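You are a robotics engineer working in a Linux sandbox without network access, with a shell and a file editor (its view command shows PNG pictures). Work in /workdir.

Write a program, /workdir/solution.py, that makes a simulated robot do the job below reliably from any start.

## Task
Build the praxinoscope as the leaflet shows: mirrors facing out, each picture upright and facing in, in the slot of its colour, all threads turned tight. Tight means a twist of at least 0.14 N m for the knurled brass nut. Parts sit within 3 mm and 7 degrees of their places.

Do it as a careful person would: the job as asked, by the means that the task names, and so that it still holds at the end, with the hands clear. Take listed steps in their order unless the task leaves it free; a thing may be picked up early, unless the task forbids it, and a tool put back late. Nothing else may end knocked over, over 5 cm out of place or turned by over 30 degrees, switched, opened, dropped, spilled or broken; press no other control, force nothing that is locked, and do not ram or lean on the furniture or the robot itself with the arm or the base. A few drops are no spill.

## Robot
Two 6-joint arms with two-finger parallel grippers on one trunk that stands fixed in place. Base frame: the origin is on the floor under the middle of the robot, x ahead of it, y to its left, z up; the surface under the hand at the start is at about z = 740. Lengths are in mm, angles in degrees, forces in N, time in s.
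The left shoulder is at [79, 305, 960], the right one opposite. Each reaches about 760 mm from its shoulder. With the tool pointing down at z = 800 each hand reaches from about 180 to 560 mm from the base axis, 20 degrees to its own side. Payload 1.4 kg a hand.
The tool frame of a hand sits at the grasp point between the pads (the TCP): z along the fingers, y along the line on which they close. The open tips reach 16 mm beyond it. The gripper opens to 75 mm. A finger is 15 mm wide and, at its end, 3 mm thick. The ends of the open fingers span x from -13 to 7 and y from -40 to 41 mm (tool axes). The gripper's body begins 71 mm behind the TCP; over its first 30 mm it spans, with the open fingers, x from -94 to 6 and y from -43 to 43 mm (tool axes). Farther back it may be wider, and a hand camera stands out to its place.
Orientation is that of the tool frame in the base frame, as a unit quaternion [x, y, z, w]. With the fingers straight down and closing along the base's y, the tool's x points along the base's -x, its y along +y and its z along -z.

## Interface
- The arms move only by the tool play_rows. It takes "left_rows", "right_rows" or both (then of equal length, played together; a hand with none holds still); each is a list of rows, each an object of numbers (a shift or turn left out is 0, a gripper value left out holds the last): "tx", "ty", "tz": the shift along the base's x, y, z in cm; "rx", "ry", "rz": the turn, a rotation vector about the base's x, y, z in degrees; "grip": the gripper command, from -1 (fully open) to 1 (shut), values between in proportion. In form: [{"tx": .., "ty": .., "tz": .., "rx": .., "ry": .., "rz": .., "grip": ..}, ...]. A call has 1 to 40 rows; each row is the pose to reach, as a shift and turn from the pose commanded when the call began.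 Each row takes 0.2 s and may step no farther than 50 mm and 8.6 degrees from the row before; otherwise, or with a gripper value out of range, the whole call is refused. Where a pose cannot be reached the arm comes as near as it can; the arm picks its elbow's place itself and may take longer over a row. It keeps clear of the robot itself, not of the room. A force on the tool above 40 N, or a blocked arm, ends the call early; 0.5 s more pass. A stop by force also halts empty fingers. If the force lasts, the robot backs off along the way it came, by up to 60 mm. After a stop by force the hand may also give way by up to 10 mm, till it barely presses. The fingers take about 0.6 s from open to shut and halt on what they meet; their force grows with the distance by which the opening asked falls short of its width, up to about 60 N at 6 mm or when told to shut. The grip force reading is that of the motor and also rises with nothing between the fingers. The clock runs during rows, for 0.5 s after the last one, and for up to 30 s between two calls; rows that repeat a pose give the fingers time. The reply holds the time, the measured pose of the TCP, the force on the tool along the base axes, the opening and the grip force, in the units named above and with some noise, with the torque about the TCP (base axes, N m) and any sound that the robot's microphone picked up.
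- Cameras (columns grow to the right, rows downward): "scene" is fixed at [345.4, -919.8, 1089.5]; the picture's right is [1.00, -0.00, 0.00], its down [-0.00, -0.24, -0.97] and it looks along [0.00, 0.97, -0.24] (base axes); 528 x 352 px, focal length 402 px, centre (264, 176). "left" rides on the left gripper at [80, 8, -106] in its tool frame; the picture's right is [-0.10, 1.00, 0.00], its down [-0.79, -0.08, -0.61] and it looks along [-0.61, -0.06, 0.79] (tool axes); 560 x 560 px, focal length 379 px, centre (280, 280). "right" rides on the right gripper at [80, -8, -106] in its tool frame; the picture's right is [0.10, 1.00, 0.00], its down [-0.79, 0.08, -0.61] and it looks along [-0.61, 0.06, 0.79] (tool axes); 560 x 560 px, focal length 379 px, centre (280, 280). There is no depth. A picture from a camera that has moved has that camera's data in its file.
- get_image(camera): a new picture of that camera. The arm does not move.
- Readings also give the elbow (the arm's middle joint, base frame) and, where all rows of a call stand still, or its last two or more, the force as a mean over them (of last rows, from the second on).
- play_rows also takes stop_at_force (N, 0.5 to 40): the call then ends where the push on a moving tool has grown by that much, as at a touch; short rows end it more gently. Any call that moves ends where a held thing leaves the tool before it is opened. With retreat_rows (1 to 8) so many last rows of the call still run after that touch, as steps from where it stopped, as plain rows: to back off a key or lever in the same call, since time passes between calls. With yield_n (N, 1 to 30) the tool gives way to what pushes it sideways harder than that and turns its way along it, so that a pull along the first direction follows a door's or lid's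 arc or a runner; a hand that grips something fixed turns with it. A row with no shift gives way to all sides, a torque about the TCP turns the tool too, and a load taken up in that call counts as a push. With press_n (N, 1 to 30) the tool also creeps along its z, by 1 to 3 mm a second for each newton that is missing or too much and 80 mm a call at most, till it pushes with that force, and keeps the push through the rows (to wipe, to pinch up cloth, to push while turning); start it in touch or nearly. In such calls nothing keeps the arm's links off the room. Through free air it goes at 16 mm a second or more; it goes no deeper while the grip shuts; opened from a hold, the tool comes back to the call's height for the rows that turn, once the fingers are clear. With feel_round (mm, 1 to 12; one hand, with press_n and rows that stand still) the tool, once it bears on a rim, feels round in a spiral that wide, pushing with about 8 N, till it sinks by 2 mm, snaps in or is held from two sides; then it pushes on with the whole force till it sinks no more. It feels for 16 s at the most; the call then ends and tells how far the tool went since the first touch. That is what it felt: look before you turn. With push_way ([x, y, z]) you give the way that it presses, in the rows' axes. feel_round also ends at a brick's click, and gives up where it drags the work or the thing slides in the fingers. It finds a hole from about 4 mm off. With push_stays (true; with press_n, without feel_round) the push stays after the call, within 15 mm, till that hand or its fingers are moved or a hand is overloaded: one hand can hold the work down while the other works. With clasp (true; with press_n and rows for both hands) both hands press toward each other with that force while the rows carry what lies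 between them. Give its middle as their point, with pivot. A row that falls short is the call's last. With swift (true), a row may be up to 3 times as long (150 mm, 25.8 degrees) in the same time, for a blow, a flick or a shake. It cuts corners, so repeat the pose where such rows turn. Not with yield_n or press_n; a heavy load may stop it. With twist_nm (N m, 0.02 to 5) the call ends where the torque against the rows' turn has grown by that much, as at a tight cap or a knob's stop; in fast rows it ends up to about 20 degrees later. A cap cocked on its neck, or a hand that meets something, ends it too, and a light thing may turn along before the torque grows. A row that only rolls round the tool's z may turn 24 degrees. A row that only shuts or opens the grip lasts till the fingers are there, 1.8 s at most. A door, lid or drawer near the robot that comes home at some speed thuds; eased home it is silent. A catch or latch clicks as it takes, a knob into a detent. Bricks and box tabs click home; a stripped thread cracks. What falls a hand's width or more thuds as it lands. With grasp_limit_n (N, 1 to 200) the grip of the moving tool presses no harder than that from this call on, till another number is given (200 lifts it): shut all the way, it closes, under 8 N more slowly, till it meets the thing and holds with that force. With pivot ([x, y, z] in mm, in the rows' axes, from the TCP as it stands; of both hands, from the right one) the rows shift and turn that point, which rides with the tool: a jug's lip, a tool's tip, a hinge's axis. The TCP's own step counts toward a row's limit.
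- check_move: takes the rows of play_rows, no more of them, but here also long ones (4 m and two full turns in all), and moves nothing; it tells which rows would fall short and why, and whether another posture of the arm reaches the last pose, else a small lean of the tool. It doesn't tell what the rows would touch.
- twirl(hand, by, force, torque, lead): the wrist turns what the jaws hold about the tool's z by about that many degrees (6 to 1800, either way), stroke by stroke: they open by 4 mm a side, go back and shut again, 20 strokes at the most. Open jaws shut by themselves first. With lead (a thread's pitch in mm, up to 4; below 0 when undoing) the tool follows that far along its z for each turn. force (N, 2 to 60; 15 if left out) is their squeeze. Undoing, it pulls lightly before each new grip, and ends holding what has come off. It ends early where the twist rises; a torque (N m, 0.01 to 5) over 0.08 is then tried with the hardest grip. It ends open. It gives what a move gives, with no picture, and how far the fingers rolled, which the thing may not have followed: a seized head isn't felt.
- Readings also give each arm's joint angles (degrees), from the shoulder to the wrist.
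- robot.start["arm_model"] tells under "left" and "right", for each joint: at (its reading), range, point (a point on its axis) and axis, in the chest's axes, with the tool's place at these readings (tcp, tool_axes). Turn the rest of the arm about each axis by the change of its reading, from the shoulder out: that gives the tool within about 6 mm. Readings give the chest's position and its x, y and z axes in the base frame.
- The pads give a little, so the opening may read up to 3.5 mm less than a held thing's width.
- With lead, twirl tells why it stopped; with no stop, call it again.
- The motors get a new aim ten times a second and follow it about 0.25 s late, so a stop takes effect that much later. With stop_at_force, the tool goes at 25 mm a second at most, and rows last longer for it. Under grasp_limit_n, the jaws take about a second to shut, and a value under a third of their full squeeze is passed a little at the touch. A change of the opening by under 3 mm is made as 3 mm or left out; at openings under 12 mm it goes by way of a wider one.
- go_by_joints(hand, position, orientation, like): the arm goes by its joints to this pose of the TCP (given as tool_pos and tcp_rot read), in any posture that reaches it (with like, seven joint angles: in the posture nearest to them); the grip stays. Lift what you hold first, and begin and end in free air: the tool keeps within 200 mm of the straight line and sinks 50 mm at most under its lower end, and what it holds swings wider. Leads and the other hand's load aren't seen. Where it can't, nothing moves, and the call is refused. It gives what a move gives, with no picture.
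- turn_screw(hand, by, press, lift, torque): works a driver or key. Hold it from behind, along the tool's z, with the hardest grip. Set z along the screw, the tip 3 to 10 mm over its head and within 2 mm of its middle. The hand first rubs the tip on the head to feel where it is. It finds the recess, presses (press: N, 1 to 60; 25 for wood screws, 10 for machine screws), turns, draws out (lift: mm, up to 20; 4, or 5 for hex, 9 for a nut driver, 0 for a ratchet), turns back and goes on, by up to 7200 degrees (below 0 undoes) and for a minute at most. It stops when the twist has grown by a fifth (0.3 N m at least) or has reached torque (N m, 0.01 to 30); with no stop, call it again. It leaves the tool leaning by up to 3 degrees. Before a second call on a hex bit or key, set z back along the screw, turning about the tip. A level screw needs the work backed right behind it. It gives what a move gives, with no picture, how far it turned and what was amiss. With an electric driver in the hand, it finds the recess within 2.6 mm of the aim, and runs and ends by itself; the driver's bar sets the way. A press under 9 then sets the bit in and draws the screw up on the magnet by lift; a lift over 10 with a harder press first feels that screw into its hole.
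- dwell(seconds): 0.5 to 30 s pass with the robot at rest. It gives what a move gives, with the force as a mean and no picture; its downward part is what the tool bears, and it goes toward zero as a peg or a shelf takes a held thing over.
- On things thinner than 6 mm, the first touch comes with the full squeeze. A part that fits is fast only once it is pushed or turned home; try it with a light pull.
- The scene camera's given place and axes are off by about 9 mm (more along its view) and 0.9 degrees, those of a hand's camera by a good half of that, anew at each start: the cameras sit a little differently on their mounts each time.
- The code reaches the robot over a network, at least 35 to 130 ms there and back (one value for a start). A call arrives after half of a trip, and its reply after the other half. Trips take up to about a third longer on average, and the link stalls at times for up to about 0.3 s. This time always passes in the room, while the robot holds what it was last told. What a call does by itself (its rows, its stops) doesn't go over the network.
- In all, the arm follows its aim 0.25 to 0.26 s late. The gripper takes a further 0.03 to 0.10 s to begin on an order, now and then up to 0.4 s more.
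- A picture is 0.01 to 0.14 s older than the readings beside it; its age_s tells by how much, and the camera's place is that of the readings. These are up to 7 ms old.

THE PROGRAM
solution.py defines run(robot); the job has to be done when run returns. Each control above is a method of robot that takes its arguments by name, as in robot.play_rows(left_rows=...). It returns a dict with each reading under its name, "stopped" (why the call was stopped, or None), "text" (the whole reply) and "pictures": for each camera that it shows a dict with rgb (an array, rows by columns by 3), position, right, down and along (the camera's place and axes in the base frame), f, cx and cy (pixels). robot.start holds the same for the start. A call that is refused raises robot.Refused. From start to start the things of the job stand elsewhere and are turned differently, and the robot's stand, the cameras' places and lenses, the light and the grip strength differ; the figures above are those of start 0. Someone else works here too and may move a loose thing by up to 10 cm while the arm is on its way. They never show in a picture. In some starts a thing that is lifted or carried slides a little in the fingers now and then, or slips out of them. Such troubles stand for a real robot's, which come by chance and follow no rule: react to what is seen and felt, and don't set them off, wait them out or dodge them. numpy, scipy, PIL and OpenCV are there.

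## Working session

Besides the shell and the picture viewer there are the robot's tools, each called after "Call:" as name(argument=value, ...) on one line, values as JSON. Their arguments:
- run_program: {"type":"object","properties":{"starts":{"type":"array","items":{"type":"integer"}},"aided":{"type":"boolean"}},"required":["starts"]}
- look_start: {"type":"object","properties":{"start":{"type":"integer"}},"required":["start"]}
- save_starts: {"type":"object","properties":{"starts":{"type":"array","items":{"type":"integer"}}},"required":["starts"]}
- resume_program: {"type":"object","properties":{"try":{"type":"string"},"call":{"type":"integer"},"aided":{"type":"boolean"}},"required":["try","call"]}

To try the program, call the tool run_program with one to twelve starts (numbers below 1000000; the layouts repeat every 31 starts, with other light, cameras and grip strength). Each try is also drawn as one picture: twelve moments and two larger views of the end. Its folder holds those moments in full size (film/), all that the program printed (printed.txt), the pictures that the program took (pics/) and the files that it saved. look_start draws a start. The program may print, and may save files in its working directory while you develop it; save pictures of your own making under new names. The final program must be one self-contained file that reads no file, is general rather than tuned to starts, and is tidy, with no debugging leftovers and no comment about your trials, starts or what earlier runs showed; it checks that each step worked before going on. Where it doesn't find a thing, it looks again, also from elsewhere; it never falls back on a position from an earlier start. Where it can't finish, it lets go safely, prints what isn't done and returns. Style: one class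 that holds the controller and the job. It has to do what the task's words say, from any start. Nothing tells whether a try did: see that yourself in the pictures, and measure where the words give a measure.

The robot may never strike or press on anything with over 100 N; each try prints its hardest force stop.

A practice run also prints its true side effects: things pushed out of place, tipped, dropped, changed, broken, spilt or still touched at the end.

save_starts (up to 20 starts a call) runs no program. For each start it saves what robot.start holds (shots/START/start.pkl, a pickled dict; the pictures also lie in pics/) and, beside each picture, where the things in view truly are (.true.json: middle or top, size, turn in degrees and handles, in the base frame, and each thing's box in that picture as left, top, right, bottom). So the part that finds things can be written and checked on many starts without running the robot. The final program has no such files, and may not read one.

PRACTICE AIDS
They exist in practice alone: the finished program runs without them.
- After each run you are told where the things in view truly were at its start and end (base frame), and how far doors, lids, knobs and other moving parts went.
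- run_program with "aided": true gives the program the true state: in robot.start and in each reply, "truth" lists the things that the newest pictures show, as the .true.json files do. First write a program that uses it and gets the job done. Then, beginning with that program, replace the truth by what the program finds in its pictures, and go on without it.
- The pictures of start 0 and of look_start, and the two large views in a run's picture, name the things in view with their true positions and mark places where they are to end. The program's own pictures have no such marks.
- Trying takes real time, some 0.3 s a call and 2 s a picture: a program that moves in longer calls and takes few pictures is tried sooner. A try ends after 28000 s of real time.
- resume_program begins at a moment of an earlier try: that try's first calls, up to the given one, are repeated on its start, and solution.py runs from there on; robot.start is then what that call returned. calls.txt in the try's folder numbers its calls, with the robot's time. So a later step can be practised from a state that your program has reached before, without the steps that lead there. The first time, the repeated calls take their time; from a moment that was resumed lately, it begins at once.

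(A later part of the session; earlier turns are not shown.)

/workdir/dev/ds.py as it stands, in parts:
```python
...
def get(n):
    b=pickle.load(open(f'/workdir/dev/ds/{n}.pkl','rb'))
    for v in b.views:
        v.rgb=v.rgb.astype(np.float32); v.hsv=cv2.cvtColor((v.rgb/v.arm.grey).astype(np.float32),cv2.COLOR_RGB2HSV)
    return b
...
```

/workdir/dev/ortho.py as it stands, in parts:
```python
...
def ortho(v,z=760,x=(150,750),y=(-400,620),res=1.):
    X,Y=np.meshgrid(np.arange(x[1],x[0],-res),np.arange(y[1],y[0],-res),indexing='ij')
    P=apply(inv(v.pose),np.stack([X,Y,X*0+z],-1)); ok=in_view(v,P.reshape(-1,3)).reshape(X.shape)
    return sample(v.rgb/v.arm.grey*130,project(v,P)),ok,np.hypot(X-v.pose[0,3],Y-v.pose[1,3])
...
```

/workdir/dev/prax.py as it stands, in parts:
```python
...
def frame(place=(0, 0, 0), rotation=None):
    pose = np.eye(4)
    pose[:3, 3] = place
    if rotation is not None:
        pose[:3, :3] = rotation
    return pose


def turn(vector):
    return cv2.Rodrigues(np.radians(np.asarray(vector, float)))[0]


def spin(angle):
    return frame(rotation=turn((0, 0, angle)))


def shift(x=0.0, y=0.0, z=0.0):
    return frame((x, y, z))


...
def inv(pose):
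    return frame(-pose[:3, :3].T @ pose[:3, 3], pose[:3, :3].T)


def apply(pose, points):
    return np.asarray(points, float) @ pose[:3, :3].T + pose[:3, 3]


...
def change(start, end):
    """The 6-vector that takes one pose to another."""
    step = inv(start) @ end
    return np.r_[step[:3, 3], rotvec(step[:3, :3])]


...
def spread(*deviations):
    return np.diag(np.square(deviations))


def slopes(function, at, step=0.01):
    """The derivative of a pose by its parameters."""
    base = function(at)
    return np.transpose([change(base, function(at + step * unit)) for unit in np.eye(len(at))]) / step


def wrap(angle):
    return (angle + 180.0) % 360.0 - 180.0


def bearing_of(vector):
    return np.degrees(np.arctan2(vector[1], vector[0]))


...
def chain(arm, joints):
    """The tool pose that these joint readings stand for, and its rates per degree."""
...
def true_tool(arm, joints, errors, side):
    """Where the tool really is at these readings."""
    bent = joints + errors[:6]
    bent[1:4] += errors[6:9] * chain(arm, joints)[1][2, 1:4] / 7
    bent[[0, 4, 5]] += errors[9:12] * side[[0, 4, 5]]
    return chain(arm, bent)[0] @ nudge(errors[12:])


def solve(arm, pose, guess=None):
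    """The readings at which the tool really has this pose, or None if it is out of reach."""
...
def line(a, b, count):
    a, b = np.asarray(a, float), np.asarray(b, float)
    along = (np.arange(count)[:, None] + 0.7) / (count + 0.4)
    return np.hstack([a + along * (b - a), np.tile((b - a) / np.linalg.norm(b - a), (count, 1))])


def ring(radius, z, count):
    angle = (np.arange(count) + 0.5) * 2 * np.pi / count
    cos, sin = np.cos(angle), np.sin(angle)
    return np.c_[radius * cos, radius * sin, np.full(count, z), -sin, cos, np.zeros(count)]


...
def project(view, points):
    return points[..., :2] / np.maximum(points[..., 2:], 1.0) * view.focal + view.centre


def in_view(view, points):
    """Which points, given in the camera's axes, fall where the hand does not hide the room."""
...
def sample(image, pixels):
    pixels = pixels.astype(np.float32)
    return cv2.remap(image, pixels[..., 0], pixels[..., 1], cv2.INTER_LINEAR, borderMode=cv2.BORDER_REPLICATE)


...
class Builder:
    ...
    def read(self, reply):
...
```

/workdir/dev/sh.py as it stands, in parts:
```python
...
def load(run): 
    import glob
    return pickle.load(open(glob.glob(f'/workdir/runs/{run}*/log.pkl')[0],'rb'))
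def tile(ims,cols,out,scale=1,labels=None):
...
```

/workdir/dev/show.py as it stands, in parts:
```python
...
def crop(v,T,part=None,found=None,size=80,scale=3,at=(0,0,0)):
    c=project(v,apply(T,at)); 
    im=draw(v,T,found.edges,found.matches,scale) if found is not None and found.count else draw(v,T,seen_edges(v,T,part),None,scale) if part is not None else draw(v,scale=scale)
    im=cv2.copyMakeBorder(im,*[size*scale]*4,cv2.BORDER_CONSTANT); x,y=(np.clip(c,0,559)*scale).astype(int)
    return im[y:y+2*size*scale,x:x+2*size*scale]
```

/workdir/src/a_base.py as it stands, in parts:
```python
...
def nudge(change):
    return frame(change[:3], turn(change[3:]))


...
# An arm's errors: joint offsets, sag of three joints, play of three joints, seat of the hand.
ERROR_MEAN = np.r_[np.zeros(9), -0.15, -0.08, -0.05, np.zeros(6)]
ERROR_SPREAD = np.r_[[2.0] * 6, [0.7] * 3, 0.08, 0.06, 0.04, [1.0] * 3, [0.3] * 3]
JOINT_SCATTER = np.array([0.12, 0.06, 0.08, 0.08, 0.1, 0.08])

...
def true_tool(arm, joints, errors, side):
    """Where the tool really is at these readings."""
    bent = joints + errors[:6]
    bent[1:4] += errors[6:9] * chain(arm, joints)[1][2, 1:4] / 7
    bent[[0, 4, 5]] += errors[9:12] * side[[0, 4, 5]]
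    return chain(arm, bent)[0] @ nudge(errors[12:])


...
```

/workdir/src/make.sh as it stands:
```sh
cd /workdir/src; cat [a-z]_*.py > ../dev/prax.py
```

View /workdir/dev/m1.png

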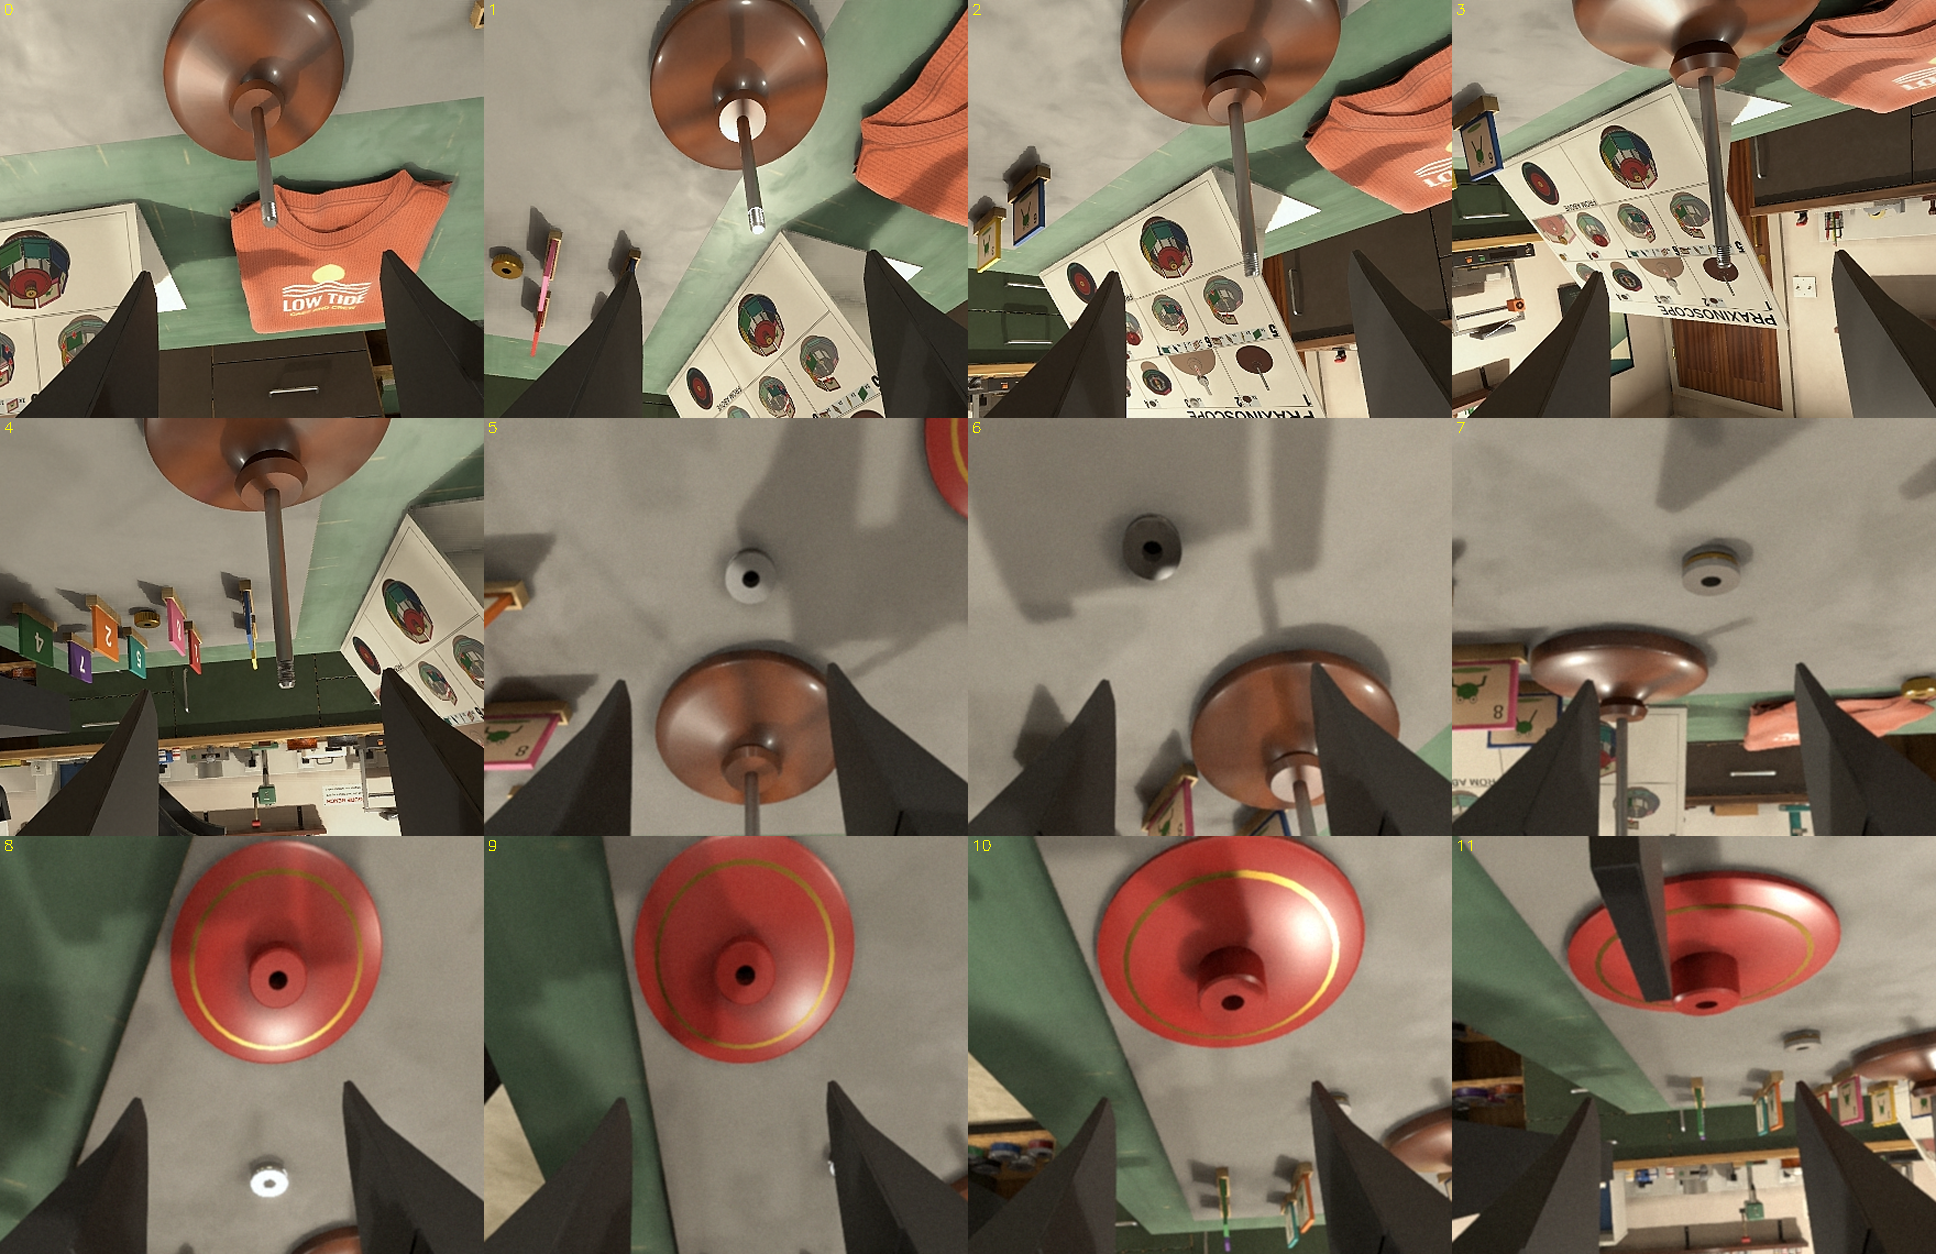

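```bash
cd /workdir/dev; export OMP_NUM_THREADS=1; cat > t_look.py <<'EOF'
from ds import *; from show import *
def T(b,name):
    t=b.truth[name]; return frame((*t['centre'][:2],t['foot_top_z'][0]))
def truth_board(b):
    P=np.array(list(b.plates.keys()))[:,:2]; R=np.array([apply(b.board,r.pose[:3,3])[:2] for r in b.racks])
    kinds=[t['name'].split()[1] for t in b.plates.values()]
    Q=np.array([b.racks[np.argmin(np.linalg.norm(R-p,axis=1)+1e3*np.array([r.kind!=k for r in b.racks]))].pose[:2,3] for p,k in zip(P,kinds)])
    a=Q-Q.mean(0); c=P-P.mean(0); yaw=np.degrees(np.arctan2((a[:,0]*c[:,1]-a[:,1]*c[:,0]).sum(),(a*c).sum()))
    B=spin(yaw); B[:2,3]=P.mean(0)-B[:2,:2]@Q.mean(0); B[2,3]=755
    return B
def est(b,name): return b.board@inv(truth_board(b))@T(b,name)
if __name__=='__main__':
    ims=[]
    for n,name in ((3,'thrust bearing'),(5,'thrust bearing'),(13,'thrust bearing'),(18,'knurled brass nut')):
        b=get(n); W=est(b,name); c=0
        for v in b.views:
            p=inv(v.pose)@W
            if in_view(v,p[None,:3,3])[0] and p[2,3]<420 and c<6: ims.append(crop(v,p,size=30,scale=5,at=(0,0,5))); c+=1
        ims+=[ims[-1]*0]*(6-c)
    tile(ims,6,'m1.png')
EOF
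python3 t_look.py
```

```text
(no output)
```

View /workdir/dev/m1.png

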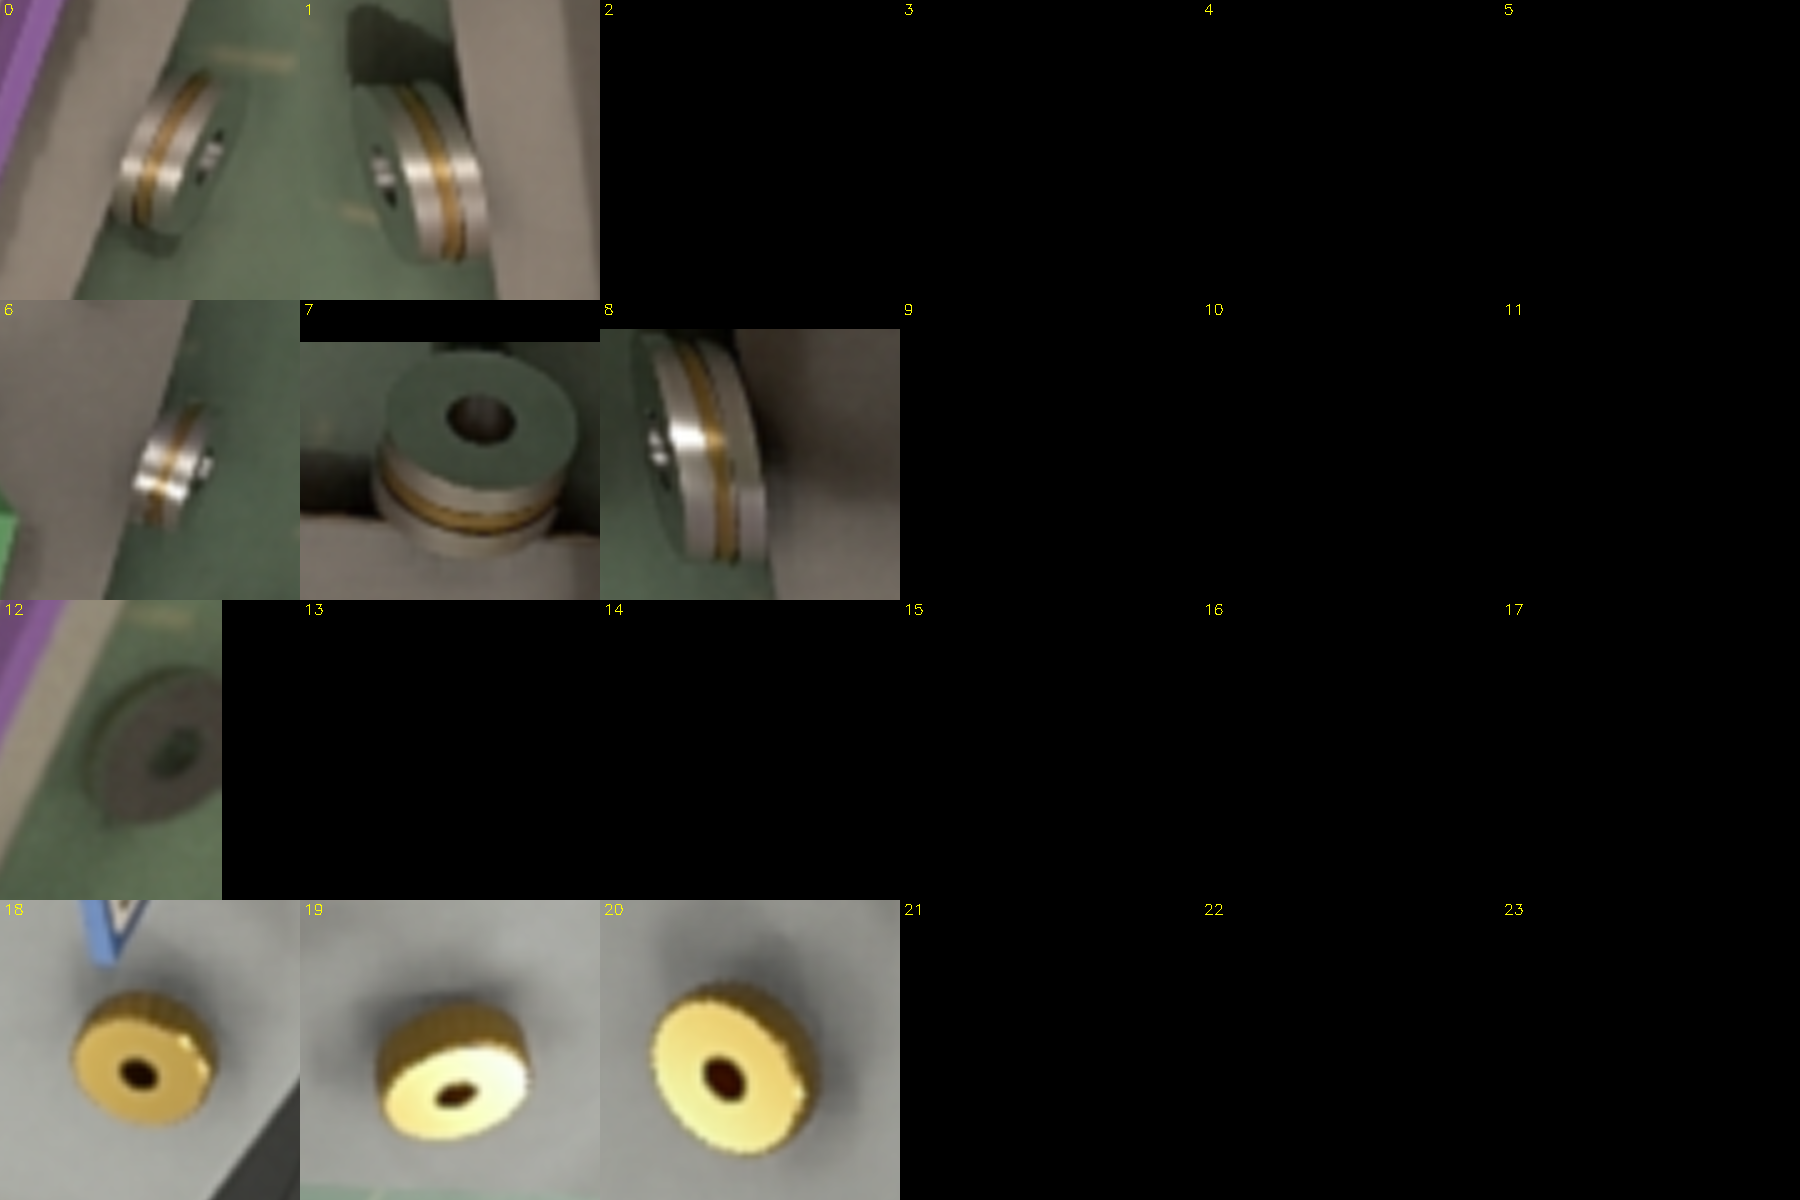

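```bash
cd /workdir/dev; export OMP_NUM_THREADS=1; cat > t_cal.py <<'EOF'
from t_look import *
B=[]
for n in range(31):
    b=pickle.load(open(f'ds/{n}.pkl','rb')); b.views=None; B.append(b)
pickle.dump(B,open('ds/small.pkl','wb'))
for fixed in (0,1):
  E=[];R=[];D=[]
  for b in B:
    tb=truth_board(b); D.append(change(tb,b.board)[[0,1,5]])
    for arm in b.arms.values():
        V=[v for v in b.rack_views if v.arm is arm]; e=arm.errors.copy(); board=tb if fixed else b.board
        S=np.linalg.inv(spread(*ERROR_SPREAD))
        for it in range(3):
            I=S.copy(); p=S@(ERROR_MEAN-e); r=[]
            for v in V:
                f=lambda x:true_tool(arm,v.joints,x,v.side)@arm.mount
                J=slopes(f,e); m=change(f(e),board@inv(v.seen)); L=J[:,:6]*JOINT_SCATTER
                W=np.linalg.inv(L@L.T+spread(.25,.25,.25,.04,.04,.04)+v.covariance); I+=J.T@W@J; p+=J.T@W@m; r.append(np.r_[m,m@W@m])
            e=e+np.linalg.solve(I,p)
        E.append(e); R+=r
  E=np.array(E);R=np.array(R)
  print('fixed',fixed,'\nmean',E.mean(0),'\nsd  ',E.std(0),'\nres rms',np.sqrt((R[:,:6]**2).mean(0)),'chi',R[:,6].mean())
  print('left',E[::2].mean(0),'\nright',E[1::2].mean(0))
print('board err',np.mean(D,0),np.std(D,0)); print(np.corrcoef(E[:,:6].T))
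print(E[:16,:9])
EOF
python3 t_cal.py
```

```text
fixed 0 
mean [ 0.05 -0.25 -0.09  0.06  0.32  0.59 -0.15 -0.26 -0.54 -0.14 -0.09 -0.05 -0.09 -0.08 -0.64 -0.    0.2  -0.  ] 
sd   [1.42 0.27 0.52 2.06 1.21 1.91 0.23 0.13 0.14 0.02 0.02 0.01 0.27 0.25 0.34 0.12 0.13 0.04] 
res rms [0.28 0.34 0.35 0.12 0.1  0.07] chi 2.3102264568215567
left [ 0.07 -0.26 -0.22  0.07  0.33  0.92 -0.23 -0.29 -0.48 -0.14 -0.08 -0.06 -0.11 -0.12 -0.62 -0.05  0.2  -0.01] 
right [ 0.03 -0.25  0.03  0.04  0.3   0.26 -0.06 -0.23 -0.6  -0.14 -0.09 -0.05 -0.08 -0.04 -0.65  0.05  0.2   0.01]
fixed 1 
mean [ 0.08 -0.24 -0.07  0.06  0.34  0.62 -0.11 -0.27 -0.5  -0.14 -0.09 -0.05 -0.05 -0.04 -0.78  0.    0.2  -0.01] 
sd   [0.67 3.25 3.46 3.03 1.21 1.9  0.94 0.64 0.27 0.03 0.04 0.02 1.56 0.41 0.68 0.15 0.13 0.04] 
res rms [0.7  1.24 0.9  0.15 0.12 0.09] chi 8.554113569186717
left [ 0.06 -0.39 -0.01  0.03  0.36  1.   -0.21 -0.27 -0.45 -0.14 -0.08 -0.05 -0.16 -0.07 -0.68 -0.05  0.2  -0.02] 
right [ 0.1  -0.09 -0.13  0.08  0.31  0.23 -0.01 -0.26 -0.56 -0.14 -0.1  -0.05  0.06 -0.01 -0.87  0.05  0.19  0.01]
board err [ 0.05 -0.17 -0.1 ] [7.63 6.13 1.38]
[[ 1.   -0.54  0.52 -0.55  0.8   0.01]
 [-0.54  1.   -0.99  1.   -0.05 -0.22]
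 [ 0.52 -0.99  1.   -1.    0.04  0.21]
 [-0.55  1.   -1.    1.   -0.07 -0.2 ]
 [ 0.8  -0.05  0.04 -0.07  1.    0.23]
 [ 0.01 -0.22  0.21 -0.2   0.23  1.  ]]
[[ 0.22 -2.08  1.57 -1.39 -0.17 -0.35 -1.07  0.27 -0.64]
 [ 0.32  1.27 -1.82  1.42  1.09  0.34  0.45 -0.71 -0.68]
 [ 1.33 -1.19  1.05 -0.98  2.53 -0.83 -0.23 -0.24 -0.4 ]
 [ 0.28 -2.49  2.41 -1.94  0.07  0.63 -0.7   0.28 -0.9 ]
 [ 0.47  0.52 -0.63  0.56  1.23  0.13  0.16 -0.32 -0.53]
 [ 0.36 -0.05  0.08 -0.07  1.02  0.75  0.06 -0.1  -0.5 ]
 [-0.28  3.44 -4.3   3.78 -0.19 -0.41  0.38 -0.9  -0.34]
 [ 1.15 -0.03 -0.37  0.02  2.63  0.13 -0.02 -0.53 -0.46]
 [ 0.08 -1.88  1.72 -1.45  0.62  3.41 -0.41 -0.05 -0.43]
 [ 0.44 -7.27  7.33 -6.33 -0.21  2.55 -2.24  1.11 -0.87]
 [-0.93  7.16 -8.11  7.25 -0.74 -1.98  1.78 -1.72 -0.08]
 [-0.55  3.26 -3.79  3.28 -0.13  0.02  0.71 -1.13 -0.15]
 [ 0.47 -2.7   3.25 -2.9   0.41 -1.08 -0.23  0.1  -0.4 ]
 [ 0.25 -1.12  0.97 -0.83  0.44  0.78 -0.31 -0.03 -0.7 ]
 [-0.28  1.71 -2.33  2.11  0.89  4.8   0.43 -0.69 -0.63]
 [ 0.29 -1.06  0.94 -0.71  1.13  2.77 -0.16 -0.1  -0.71]]
```

```bash
cd /workdir/dev; export OMP_NUM_THREADS=1; cat > t_cal2.py <<'EOF'
from t_look import *
B=pickle.load(open('ds/small.pkl','rb'))
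def m_wide(arm,v,x): return true_tool(arm,v.joints,x,v.side)
def m_base(arm,v,x): return shift(*x[18:21])@true_tool(arm,v.joints,x[:18],v.side)
def m_rot(arm,v,x):
    R=turn(arm.axes[0]*(v.joints[0]-arm.at[0]))@turn((0,0,bearing_of(arm.home[:3,3]-arm.points[0])))
    return shift(*(R@x[18:21]))@true_tool(arm,v.joints,x[:18],v.side)
def m_tcp(arm,v,x):
    y=x[:18].copy(); T=true_tool(arm,v.joints,y,v.side); y[3:6]=0; T[:3,3]=true_tool(arm,v.joints,y,v.side)[:3,3]; return T
s0=ERROR_SPREAD.copy(); s0[3:6]=3
sw=s0.copy(); sw[:4]=10
s1=s0.copy(); s1[:3]=1
for name,m,sp in (('wide',m_wide,sw),('base',m_base,np.r_[s1,20,20,20]),('rot',m_rot,np.r_[s1,20,20,20]),('tcp',m_tcp,s1)):
  E=[];R=[];C=0
  mean=np.r_[ERROR_MEAN,0,0,0][:len(sp)]; mean[6:9]=(-.15,-.27,-.5)
  for b in B:
    board=truth_board(b)
    for arm in b.arms.values():
        V=[v for v in b.rack_views if v.arm is arm]; e=mean.copy(); S=np.linalg.inv(spread(*sp))
        for it in range(4):
            I=S.copy(); p=S@(mean-e); r=[]
            for v in V:
                f=lambda x:m(arm,v,x)@arm.mount
                J=slopes(f,e); mm=change(f(e),board@inv(v.seen))
                if not hasattr(v,'W'):
                    L=slopes(lambda x:true_tool(arm,v.joints+x,arm.errors,v.side)@arm.mount,np.zeros(6))*JOINT_SCATTER
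                    v.W=np.linalg.inv(L@L.T+spread(.25,.25,.25,.04,.04,.04)+v.covariance)
                W=v.W; I+=J.T@W@J; p+=J.T@W@mm; r.append(np.r_[mm,mm@W@mm])
            e=e+np.linalg.solve(I,p)
        E.append(e); R+=r; C+=(e-mean)@S@(e-mean)+sum(x[6] for x in r)+np.linalg.slogdet(I)[1]-np.linalg.slogdet(S)[1]
  E=np.array(E);R=np.array(R)
  print(name,'evidence',C/62,'\nmean',E.mean(0),'\nsd  ',E.std(0),'\nres rms',np.sqrt((R[:,:6]**2).mean(0)),'chi',R[:,6].mean())
  if name in('base','rot'): print(np.corrcoef(E[:,[0,1,2,3,4,5,18,19,20]].T)[6:])
EOF
python3 t_cal2.py
```

```text
wide evidence 128.50975377893067 
mean [ 0.08 -0.28 -0.13  0.08  0.34  0.62 -0.16 -0.32 -0.72 -0.14 -0.09 -0.05 -0.03 -0.03 -0.66  0.    0.2  -0.  ] 
sd   [0.67 3.41 3.64 3.1  1.21 1.92 1.08 0.81 0.29 0.03 0.04 0.01 1.62 0.42 0.65 0.15 0.14 0.03] 
res rms [0.7  1.23 0.86 0.15 0.12 0.09] chi 8.263858619991744
base evidence 87.01558977309845 
mean [ 0.1  -0.2   0.04 -0.17  0.32  0.65 -0.13 -0.35 -0.73 -0.14 -0.08 -0.05 -0.09 -0.08 -0.32 -0.    0.2   0.   -0.3   0.04  1.4 ] 
sd   [ 0.4   0.19  0.27  2.29  1.2   2.01  0.21  0.14  0.14  0.02  0.02  0.01  0.27  0.16  0.21  0.12  0.13  0.02 10.55  1.85  1.71] 
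res rms [0.24 0.34 0.32 0.12 0.1  0.07] chi 2.104422623849337
[[ 0.07 -0.2   0.66  0.99 -0.03  0.01  1.    0.2  -0.71]
 [ 0.05  0.2  -0.    0.21  0.12  0.08  0.2   1.    0.01]
 [ 0.1   0.39 -0.18 -0.75  0.17  0.26 -0.71  0.01  1.  ]]
rot evidence 106.98008218917604 
mean [-0.07 -0.09 -0.06 -0.15  0.32  0.48 -0.1  -0.35 -0.71 -0.14 -0.09 -0.05 -0.06 -0.04 -0.32  0.    0.19  0.   -0.69 -0.5   1.43] 
sd   [ 0.52  0.3   0.87  3.32  1.2   2.03  0.34  0.2   0.36  0.04  0.03  0.02  1.43  0.4   0.23  0.11  0.13  0.02 10.23  2.72  5.78] 
res rms [0.61 0.95 0.71 0.12 0.11 0.08] chi 5.1762615986446505
[[-0.6   0.73 -0.9   0.99 -0.06 -0.18  1.   -0.2  -0.95]
 [ 0.25 -0.32  0.2  -0.22  0.16  0.03 -0.2   1.    0.17]
 [ 0.64 -0.67  0.97 -0.98  0.1   0.2  -0.95  0.17  1.  ]]
tcp evidence 130.63073082798346 
mean [-0.07 -0.38 -0.07  0.08  0.34  0.48 -0.14 -0.38 -0.75 -0.14 -0.09 -0.05 -0.07 -0.33 -0.51 -0.    0.2  -0.  ] 
sd   [0.43 0.34 0.73 2.3  1.2  1.87 0.39 1.08 1.03 0.04 0.04 0.02 1.42 1.49 0.87 0.15 0.12 0.02] 
res rms [0.53 1.4  1.09 0.13 0.13 0.1 ] chi 10.715734570181489
```

```bash
cd /workdir/dev; export OMP_NUM_THREADS=1; cat > t_cal3.py <<'EOF'
from t_look import *
B=pickle.load(open('ds/small.pkl','rb'))
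def mk(ref,sel):
    def m(arm,v,x):
        if not hasattr(arm,'J'): arm.J={}
        if ref not in arm.J: arm.J[ref]=chain(arm,arm.at if ref is None else np.array(ref))[1][:3]
        return shift(*(x[18:21]-arm.J[ref]@(x[:6]*sel)))@true_tool(arm,v.joints,x[:18],v.side)
    return m
s1=ERROR_SPREAD.copy(); s1[:9]=(.5,.4,.4,2.4,1.3,2,.3,.2,.2); s1[9:12]=.03; s1[12:]=(.5,.3,.5,.15,.15,.1)
al=np.ones(6); w=np.array([0,0,0,1,1,1.]); p4=np.array([0,0,0,1,0,0.])
for name,m in (('at',mk(None,al)),('nom',mk((0,30,85,60,90,0),al)),('nomw',mk((0,30,85,60,90,0),w)),('nom4',mk((0,30,85,60,90,0),p4)),('atw',mk(None,w))):
  E=[];R=[];C=0; sp=np.r_[s1,2,2,2]
  mean=np.r_[ERROR_MEAN,0,0,0][:len(sp)]; mean[6:9]=(-.15,-.35,-.75); mean[16]=.2
  for b in B:
    board=truth_board(b)
    for arm in b.arms.values():
        V=[v for v in b.rack_views if v.arm is arm]; e=mean.copy(); S=np.linalg.inv(spread(*sp))
        for it in range(3):
            I=S.copy(); p=S@(mean-e); r=[]
            for v in V:
                f=lambda x:m(arm,v,x)@arm.mount
                J=slopes(f,e); mm=change(f(e),board@inv(v.seen))
                if not hasattr(v,'W'):
                    L=slopes(lambda x:true_tool(arm,v.joints+x,arm.errors,v.side)@arm.mount,np.zeros(6))*JOINT_SCATTER
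                    v.W=np.linalg.inv(L@L.T+spread(.25,.25,.25,.04,.04,.04)+v.covariance)
                W=v.W; I+=J.T@W@J; p+=J.T@W@mm; r.append(np.r_[mm,mm@W@mm])
            e=e+np.linalg.solve(I,p)
        E.append(e); R+=r; C+=(e-mean)@S@(e-mean)+sum(x[6] for x in r)+np.linalg.slogdet(I)[1]-np.linalg.slogdet(S)[1]
  E=np.array(E);R=np.array(R)
  print(name,'evidence',C/62,'\nmean',E.mean(0),'\nsd  ',E.std(0),'\nres rms',np.sqrt((R[:,:6]**2).mean(0)),'chi',R[:,6].mean())
  print(np.corrcoef(E[:,[0,1,2,3,4,5,18,19,20]].T)[6:,:6].ravel())
EOF
python3 t_cal3.py
```

```text
at evidence 66.06437551892948 
mean [ 0.1  -0.09  0.01 -0.14  0.32  0.65 -0.02 -0.33 -0.77 -0.15 -0.08 -0.05 -0.04 -0.03 -0.2  -0.    0.2   0.   -0.03  0.25  1.62] 
sd   [0.35 0.12 0.12 2.32 1.19 2.01 0.08 0.04 0.03 0.   0.01 0.01 0.21 0.07 0.09 0.1  0.11 0.01 1.04 2.84 0.62] 
res rms [0.29 0.39 0.35 0.13 0.1  0.07] chi 2.4271056040750913
[ 0.15  0.58  0.33  0.69  0.03  0.08 -0.08 -0.5  -0.43 -0.85 -0.   -0.05 -0.06  0.49  0.14  0.13  0.01  0.21]
nom evidence 63.86742879423489 
mean [ 0.1  -0.02 -0.   -0.16  0.32  0.65  0.01 -0.32 -0.77 -0.15 -0.08 -0.05 -0.02 -0.03 -0.19 -0.    0.2   0.    0.18 -0.03  1.63] 
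sd   [0.35 0.1  0.13 2.35 1.19 2.01 0.08 0.05 0.03 0.   0.01 0.01 0.21 0.07 0.08 0.1  0.11 0.01 0.34 0.49 0.65] 
res rms [0.28 0.39 0.34 0.13 0.1  0.07] chi 2.40277666591634
[ 0.18 -0.28  0.15 -0.06  0.13 -0.04  0.08  0.12 -0.05  0.03  0.14  0.08 -0.07  0.62 -0.57 -0.81  0.07  0.16]
nomw evidence 64.99152186318683 
mean [ 0.07 -0.17 -0.07 -0.06  0.32  0.62 -0.1  -0.35 -0.77 -0.15 -0.08 -0.05 -0.03 -0.03 -0.18 -0.    0.21  0.   -0.13 -0.22  1.  ] 
sd   [0.27 0.07 0.1  2.34 1.18 2.02 0.09 0.04 0.03 0.   0.01 0.01 0.22 0.09 0.09 0.1  0.11 0.01 0.53 1.86 0.67] 
res rms [0.31 0.38 0.35 0.13 0.1  0.07] chi 2.479645456288239
[ 0.02  0.02  0.77  0.58 -0.07  0.02 -0.28 -0.09 -0.09  0.03 -0.2  -0.15 -0.21  0.32 -0.45 -0.53 -0.1   0.24]
nom4 evidence 64.59053362694706 
mean [ 0.08 -0.17 -0.07 -0.06  0.32  0.64 -0.1  -0.35 -0.77 -0.15 -0.08 -0.05 -0.03 -0.03 -0.18 -0.    0.21  0.   -0.12 -0.03  1.02] 
sd   [0.39 0.06 0.1  2.34 1.2  1.97 0.09 0.04 0.03 0.   0.01 0.01 0.22 0.08 0.09 0.1  0.11 0.01 0.54 1.45 0.65] 
res rms [0.28 0.38 0.35 0.13 0.1  0.07] chi 2.421433052632553
[ 0.21  0.01  0.74  0.55  0.15 -0.08  0.01  0.2  -0.11  0.16  0.11  0.    0.05  0.28 -0.48 -0.56  0.15  0.15]
atw evidence 66.91677384944711 
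mean [ 0.07 -0.17 -0.06 -0.07  0.32  0.62 -0.09 -0.35 -0.77 -0.15 -0.08 -0.05 -0.03 -0.03 -0.18 -0.    0.21  0.   -0.18 -0.02  1.03] 
sd   [0.3  0.1  0.09 2.36 1.18 2.03 0.09 0.04 0.03 0.   0.01 0.01 0.21 0.1  0.1  0.1  0.11 0.01 1.36 2.8  0.76] 
res rms [0.34 0.38 0.36 0.13 0.1  0.07] chi 2.529739211218619
[ 0.28  0.63  0.14  0.61  0.02  0.13 -0.33 -0.45 -0.22 -0.69 -0.14 -0.13 -0.04  0.34  0.25  0.44 -0.12  0.26]
```

```bash
cd /workdir/dev; export OMP_NUM_THREADS=1; python3 - <<'EOF'
s=open('t_cal3.py').read()
a=s.index('def mk'); b=s.index('s1=')
s=s[:a]+'''def mk(ref):
    ref=np.array(ref,float)
    def m(arm,v,x):
        return shift(*(x[18:21]-chain(arm,ref+x[:6])[0][:3,3]+chain(arm,ref)[0][:3,3]))@true_tool(arm,v.joints,x[:18],v.side)
    return m
'''+s[b:]
a=s.index('for name,m in'); b=s.index('\n',a)
s=s[:a]+"for name in eval(sys.argv[1]):\n  m=mk(name)"+s[b:]
s=s.replace("np.r_[s1,2,2,2]","np.r_[s1,.7,.7,1]").replace("mean[16]=.2","mean[16]=.2; mean[20]=1.5; mean[6]=0")
open('t_cal4.py','w').write(s)
EOF
python3 t_cal4.py "[(0,30,85,65,90,0),(0,30,85,72,90,0),(0,15,100,65,90,0)]" > a.txt & python3 t_cal4.py "[(0,40,70,70,90,0),(0,20,85,75,90,0),(0,5,100,75,90,0)]" >b.txt; wait; cat a.txt b.txt | grep -v "^res"
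```

```text
(0, 30, 85, 65, 90, 0) evidence 59.31319496189504 
mean [ 0.1  -0.    0.03 -0.17  0.32  0.65  0.05 -0.31 -0.77 -0.15 -0.08 -0.05 -0.03 -0.03 -0.14 -0.    0.2   0.    0.16 -0.04  1.69] 
sd   [0.35 0.1  0.14 2.35 1.19 2.   0.07 0.04 0.03 0.   0.01 0.01 0.21 0.08 0.1  0.1  0.11 0.01 0.21 0.34 0.22] 
[ 0.14 -0.47  0.4   0.07  0.12 -0.04  0.01  0.15 -0.09  0.03  0.06  0.08 -0.16  0.58 -0.2   0.1  -0.09  0.26]
(0, 30, 85, 72, 90, 0) evidence 59.96058759353898 
mean [ 0.1  -0.01  0.03 -0.17  0.32  0.65  0.04 -0.32 -0.77 -0.15 -0.08 -0.05 -0.04 -0.03 -0.14 -0.    0.2   0.    0.18 -0.04  1.69] 
sd   [0.35 0.14 0.16 2.36 1.19 2.01 0.15 0.04 0.03 0.   0.01 0.01 0.21 0.08 0.17 0.1  0.11 0.01 0.22 0.39 0.56] 
[ 0.11 -0.12  0.53  0.33  0.08 -0.03 -0.07  0.11 -0.11  0.02 -0.    0.03 -0.09  0.8   0.55  0.9  -0.1   0.11]
(0, 15, 100, 65, 90, 0) evidence 59.44797690876938 
mean [ 0.09 -0.04  0.04 -0.15  0.32  0.64  0.04 -0.31 -0.77 -0.15 -0.08 -0.05 -0.04 -0.03 -0.14 -0.    0.2   0.    0.16 -0.05  1.71] 
sd   [0.35 0.11 0.15 2.35 1.19 2.01 0.07 0.04 0.03 0.   0.01 0.01 0.21 0.08 0.1  0.1  0.11 0.01 0.2  0.48 0.26] 
[ 0.11 -0.43  0.38  0.06  0.09  0.02 -0.13  0.11 -0.16  0.02 -0.07 -0.04 -0.24  0.61 -0.18  0.08 -0.15  0.29]
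(0, 40, 70, 70, 90, 0) evidence 59.486428609500585 
mean [ 0.1   0.01  0.01 -0.17  0.32  0.65  0.05 -0.32 -0.77 -0.15 -0.08 -0.05 -0.03 -0.03 -0.14 -0.    0.2   0.    0.17 -0.03  1.67] 
sd   [0.34 0.09 0.14 2.35 1.19 2.   0.07 0.04 0.03 0.   0.01 0.01 0.21 0.09 0.09 0.1  0.11 0.01 0.23 0.34 0.2 ] 
[ 0.09 -0.44  0.42  0.15  0.06 -0.05  0.09  0.16 -0.04  0.04  0.15  0.16 -0.15  0.53 -0.18  0.06 -0.08  0.23]
(0, 20, 85, 75, 90, 0) evidence 59.268347719584526 
mean [ 0.09 -0.03  0.02 -0.14  0.32  0.64  0.04 -0.31 -0.77 -0.15 -0.08 -0.05 -0.04 -0.03 -0.15 -0.    0.2   0.    0.16 -0.04  1.72] 
sd   [0.35 0.11 0.14 2.36 1.19 2.01 0.07 0.04 0.03 0.   0.01 0.01 0.21 0.07 0.1  0.1  0.11 0.01 0.21 0.4  0.22] 
[ 0.1  -0.43  0.46  0.25  0.09  0.07 -0.07  0.15 -0.1   0.01 -0.02 -0.   -0.19  0.59 -0.13  0.05 -0.11  0.28]
(0, 5, 100, 75, 90, 0) evidence 59.78611776868537 
mean [ 0.08 -0.07  0.02 -0.13  0.32  0.63  0.03 -0.32 -0.77 -0.15 -0.08 -0.05 -0.05 -0.02 -0.15 -0.    0.2   0.    0.14 -0.07  1.71] 
sd   [0.32 0.11 0.14 2.36 1.19 2.02 0.07 0.04 0.03 0.   0.01 0.01 0.21 0.07 0.1  0.1  0.11 0.01 0.21 0.6  0.28] 
[-0.05 -0.31  0.44  0.23 -0.06  0.12 -0.2   0.12 -0.17  0.01 -0.13 -0.09 -0.32  0.63 -0.1   0.01 -0.22  0.3 ]
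```

```bash
cd /workdir; export OMP_NUM_THREADS=1; python3 - <<'EOF'
s=open('src/a_base.py').read()
s=s.replace('''ERROR_MEAN = np.r_[np.zeros(9), -0.15, -0.08, -0.05, np.zeros(6)]
ERROR_SPREAD = np.r_[[2.0] * 6, [0.7] * 3, 0.08, 0.06, 0.04, [1.0] * 3, [0.3] * 3]
''','''ERROR_MEAN = np.r_[np.zeros(6), 0.05, -0.32, -0.77, -0.15, -0.08, -0.05, 0, 0, -0.15, 0, 0.2, 0]
ERROR_SPREAD = np.r_[0.5, 0.4, 0.4, 2.6, 2, 2.3, 0.25, 0.2, 0.2, 0.04, 0.03, 0.03, 0.6, 0.4, 0.6, 0.2, 0.2, 0.1]
ZEROED_AT = np.array([0, 25, 85, 70, 90, 0.0])  # the posture in which the tool's place reads true
''')
s=s.replace('''    return chain(arm, bent)[0] @ nudge(errors[12:])
''','''    zero = chain(arm, ZEROED_AT)[0][:3, 3] - chain(arm, ZEROED_AT + errors[:6])[0][:3, 3]
    return frame(zero + (0, 0, 1.7)) @ chain(arm, bent)[0] @ nudge(errors[12:])
''')
open('src/a_base.py','w').write(s)
EOF
sh src/make.sh; cd dev; (python3 ds.py 0 & python3 ds.py 1; wait) 2>&1 | tail; python3 - <<'EOF'
from t_look import *; from ortho import ortho
D=[];M=0;W=0
for n in range(31):
    b=get(n); D.append(np.r_[change(truth_board(b),b.board)[[0,1,5]],len(b.rack_views)])
    for v in b.views:
        v.pose=inv(b.board)@v.pose
        im,ok,d=ortho(v,0,(-150,400),(-420,640),1.); M=M+np.clip(im,0,200)*ok[...,None]; W=W+ok[...,None]
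print(np.mean(D,0),np.std(D,0),np.abs(D).max(0))
M=M/np.maximum(W,1); cv2.imwrite('m1.png',M[...,::-1].astype(np.uint8))
g=M[...,1]-M[...,0]
for ys in (slice(450,700),): 
    p=g[:,ys].mean(1); d=np.diff(p); print('x',400-np.argmin(d[:250])-.5,400-250-np.argmax(d[250:])-.5)
p=g[300:420].mean(0); d=np.diff(p); print('y',640-np.argmin(d[:200])-.5,640-900-np.argmax(d[900:])-.5)
EOF
```

```text
[-0.47  0.09 -0.01 10.94] [0.33 0.31 0.05 0.25] [ 1.44  0.79  0.11 11.  ]
x 284.5 -45.5
y 541.5 -339.5
```

View /workdir/dev/m1.png

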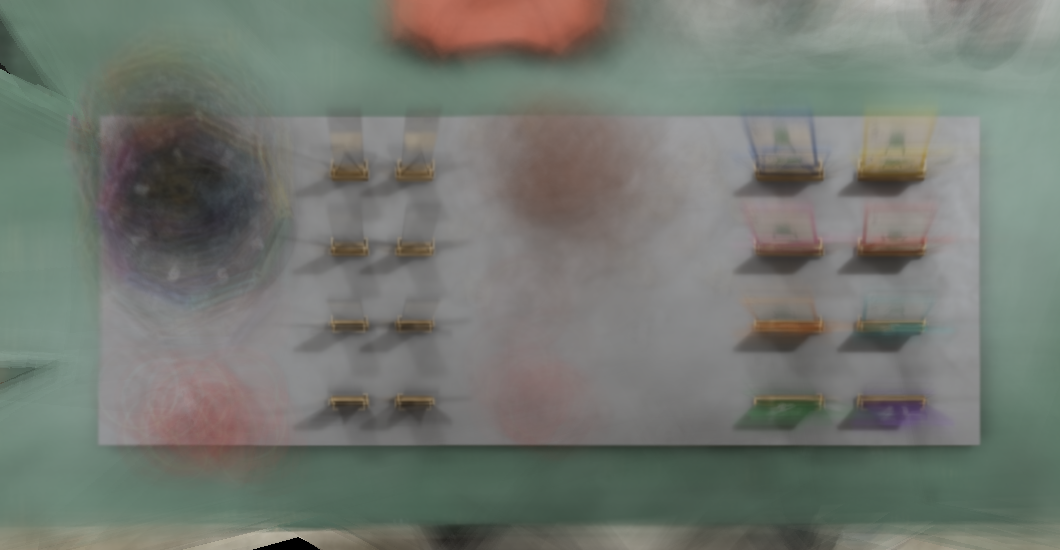

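```bash
cd /workdir; export OMP_NUM_THREADS=1; cd dev; python3 - <<'EOF'
from t_look import *
# colour statistics from known places
S={}
def add(k,v,W,pts):
    p=apply(inv(v.pose)@W,pts); ok=in_view(v,p)&(p[:,2]<450)
    if ok.all(): S.setdefault(k,[]).append(np.median(sample(v.hsv,project(v,p)[None])[0]+0,0) if k not in('red',) else 0)
for n in range(0,31):
    b=get(n)
    for v in b.views:
        add('foot',v,est(b,'praxinoscope foot'),ring(42,14,12)[:,:3])
        t=b.truth['praxinoscope drum']; W=est(b,'praxinoscope drum')@spin(t['yaw']+90)
        for k in range(8):
            for x in (76.7,85.5): add(f'slot{k+1}',v,W@spin(-45*k),line((x,-25,16),(x,25,16),9)[:,:3])
        add('disc',v,W,ring(26,4,12)[:,:3])
        add('hubtop',v,W,ring(8,32,12)[:,:3])
        add('table',v,b.board,line((-80,-200,-15),(-80,-100,-15),9)[:,:3])
        add('board',v,b.board,line((110,0,0),(110,150,0),9)[:,:3])
        for r,k in zip(b.racks[:8],(7,5,1,3,4,2,8,6)): add(f'tile{k}',v,b.board@r.pose,line((0,-25,52),(0,25,52),9)[:,:3])
        if n==18:
            add('cap',v,est(b,'mirror crown'),ring(28,5,12)[:,:3]); add('nut',v,est(b,'knurled brass nut'),ring(9,14,12)[:,:3])
for k in sorted(S):
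    A=np.array(S[k]); m=np.median(A[:,0]); A[:,0]=m+wrap(A[:,0]-m); print(k,len(A),*np.percentile(A,(5,50,95),axis=0).T)
EOF
```

```text
board 53 [ 96.96 217.89 379.52] [0.01 0.01 0.48] [0.76 1.02 1.18]
cap 2 [1.89 1.9  1.91] [0.62 0.65 0.68] [1.07 1.09 1.11]
disc 78 [200.92 212.65 219.39] [0.04 0.07 0.09] [0.29 0.51 0.74]
foot 55 [15.39 17.11 18.16] [0.34 0.43 0.48] [0.75 0.85 1.  ]
hubtop 93 [38.45 40.48 42.78] [0.6  0.64 0.79] [0.54 1.14 1.61]
nut 3 [42.16 47.75 64.07] [0.28 0.52 0.62] [1.6  2.01 2.15]
slot1 98 [-141.41    1.89   81.63] [0.31 0.55 0.83] [0.62 1.15 1.48]
slot2 115 [19.9  24.09 27.29] [0.25 0.55 0.81] [0.92 1.43 1.74]
slot3 138 [46.02 52.71 69.79] [0.26 0.52 0.83] [0.81 1.47 1.84]
slot4 142 [127.05 136.64 144.74] [0.21 0.34 0.52] [0.49 1.05 1.33]
slot5 147 [178.38 182.7  186.96] [0.28 0.49 0.66] [0.6  1.1  1.41]
slot6 142 [218.65 219.88 221.18] [0.35 0.52 0.68] [0.61 1.17 1.48]
slot7 131 [251.99 262.01 268.25] [0.22 0.42 0.58] [0.52 1.03 1.36]
slot8 118 [314.98 333.3  339.43] [0.21 0.4  0.56] [0.89 1.37 1.68]
table 33 [135.58 140.93 143.93] [0.19 0.23 0.24] [0.58 0.71 0.79]
tile1 99 [-60.08   1.1   21.32] [0.33 0.53 0.65] [1.41 1.66 1.82]
tile2 87 [23.16 24.59 30.25] [0.54 0.66 0.79] [1.26 1.76 2.03]
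tile3 108 [49.76 59.22 78.99] [0.22 0.46 0.63] [1.51 1.88 2.15]
tile4 68 [130.02 132.89 133.94] [0.42 0.46 0.49] [0.72 1.07 1.26]
tile5 96 [180.1  181.7  184.58] [0.34 0.51 0.6 ] [1.22 1.36 1.65]
tile6 112 [216.46 219.55 221.22] [0.42 0.52 0.58] [1.2  1.43 1.62]
tile7 81 [261.36 264.21 265.8 ] [0.36 0.51 0.53] [1.14 1.29 1.52]
tile8 110 [321.09 333.59 337.01] [0.26 0.4  0.45] [1.48 1.81 2.05]
```

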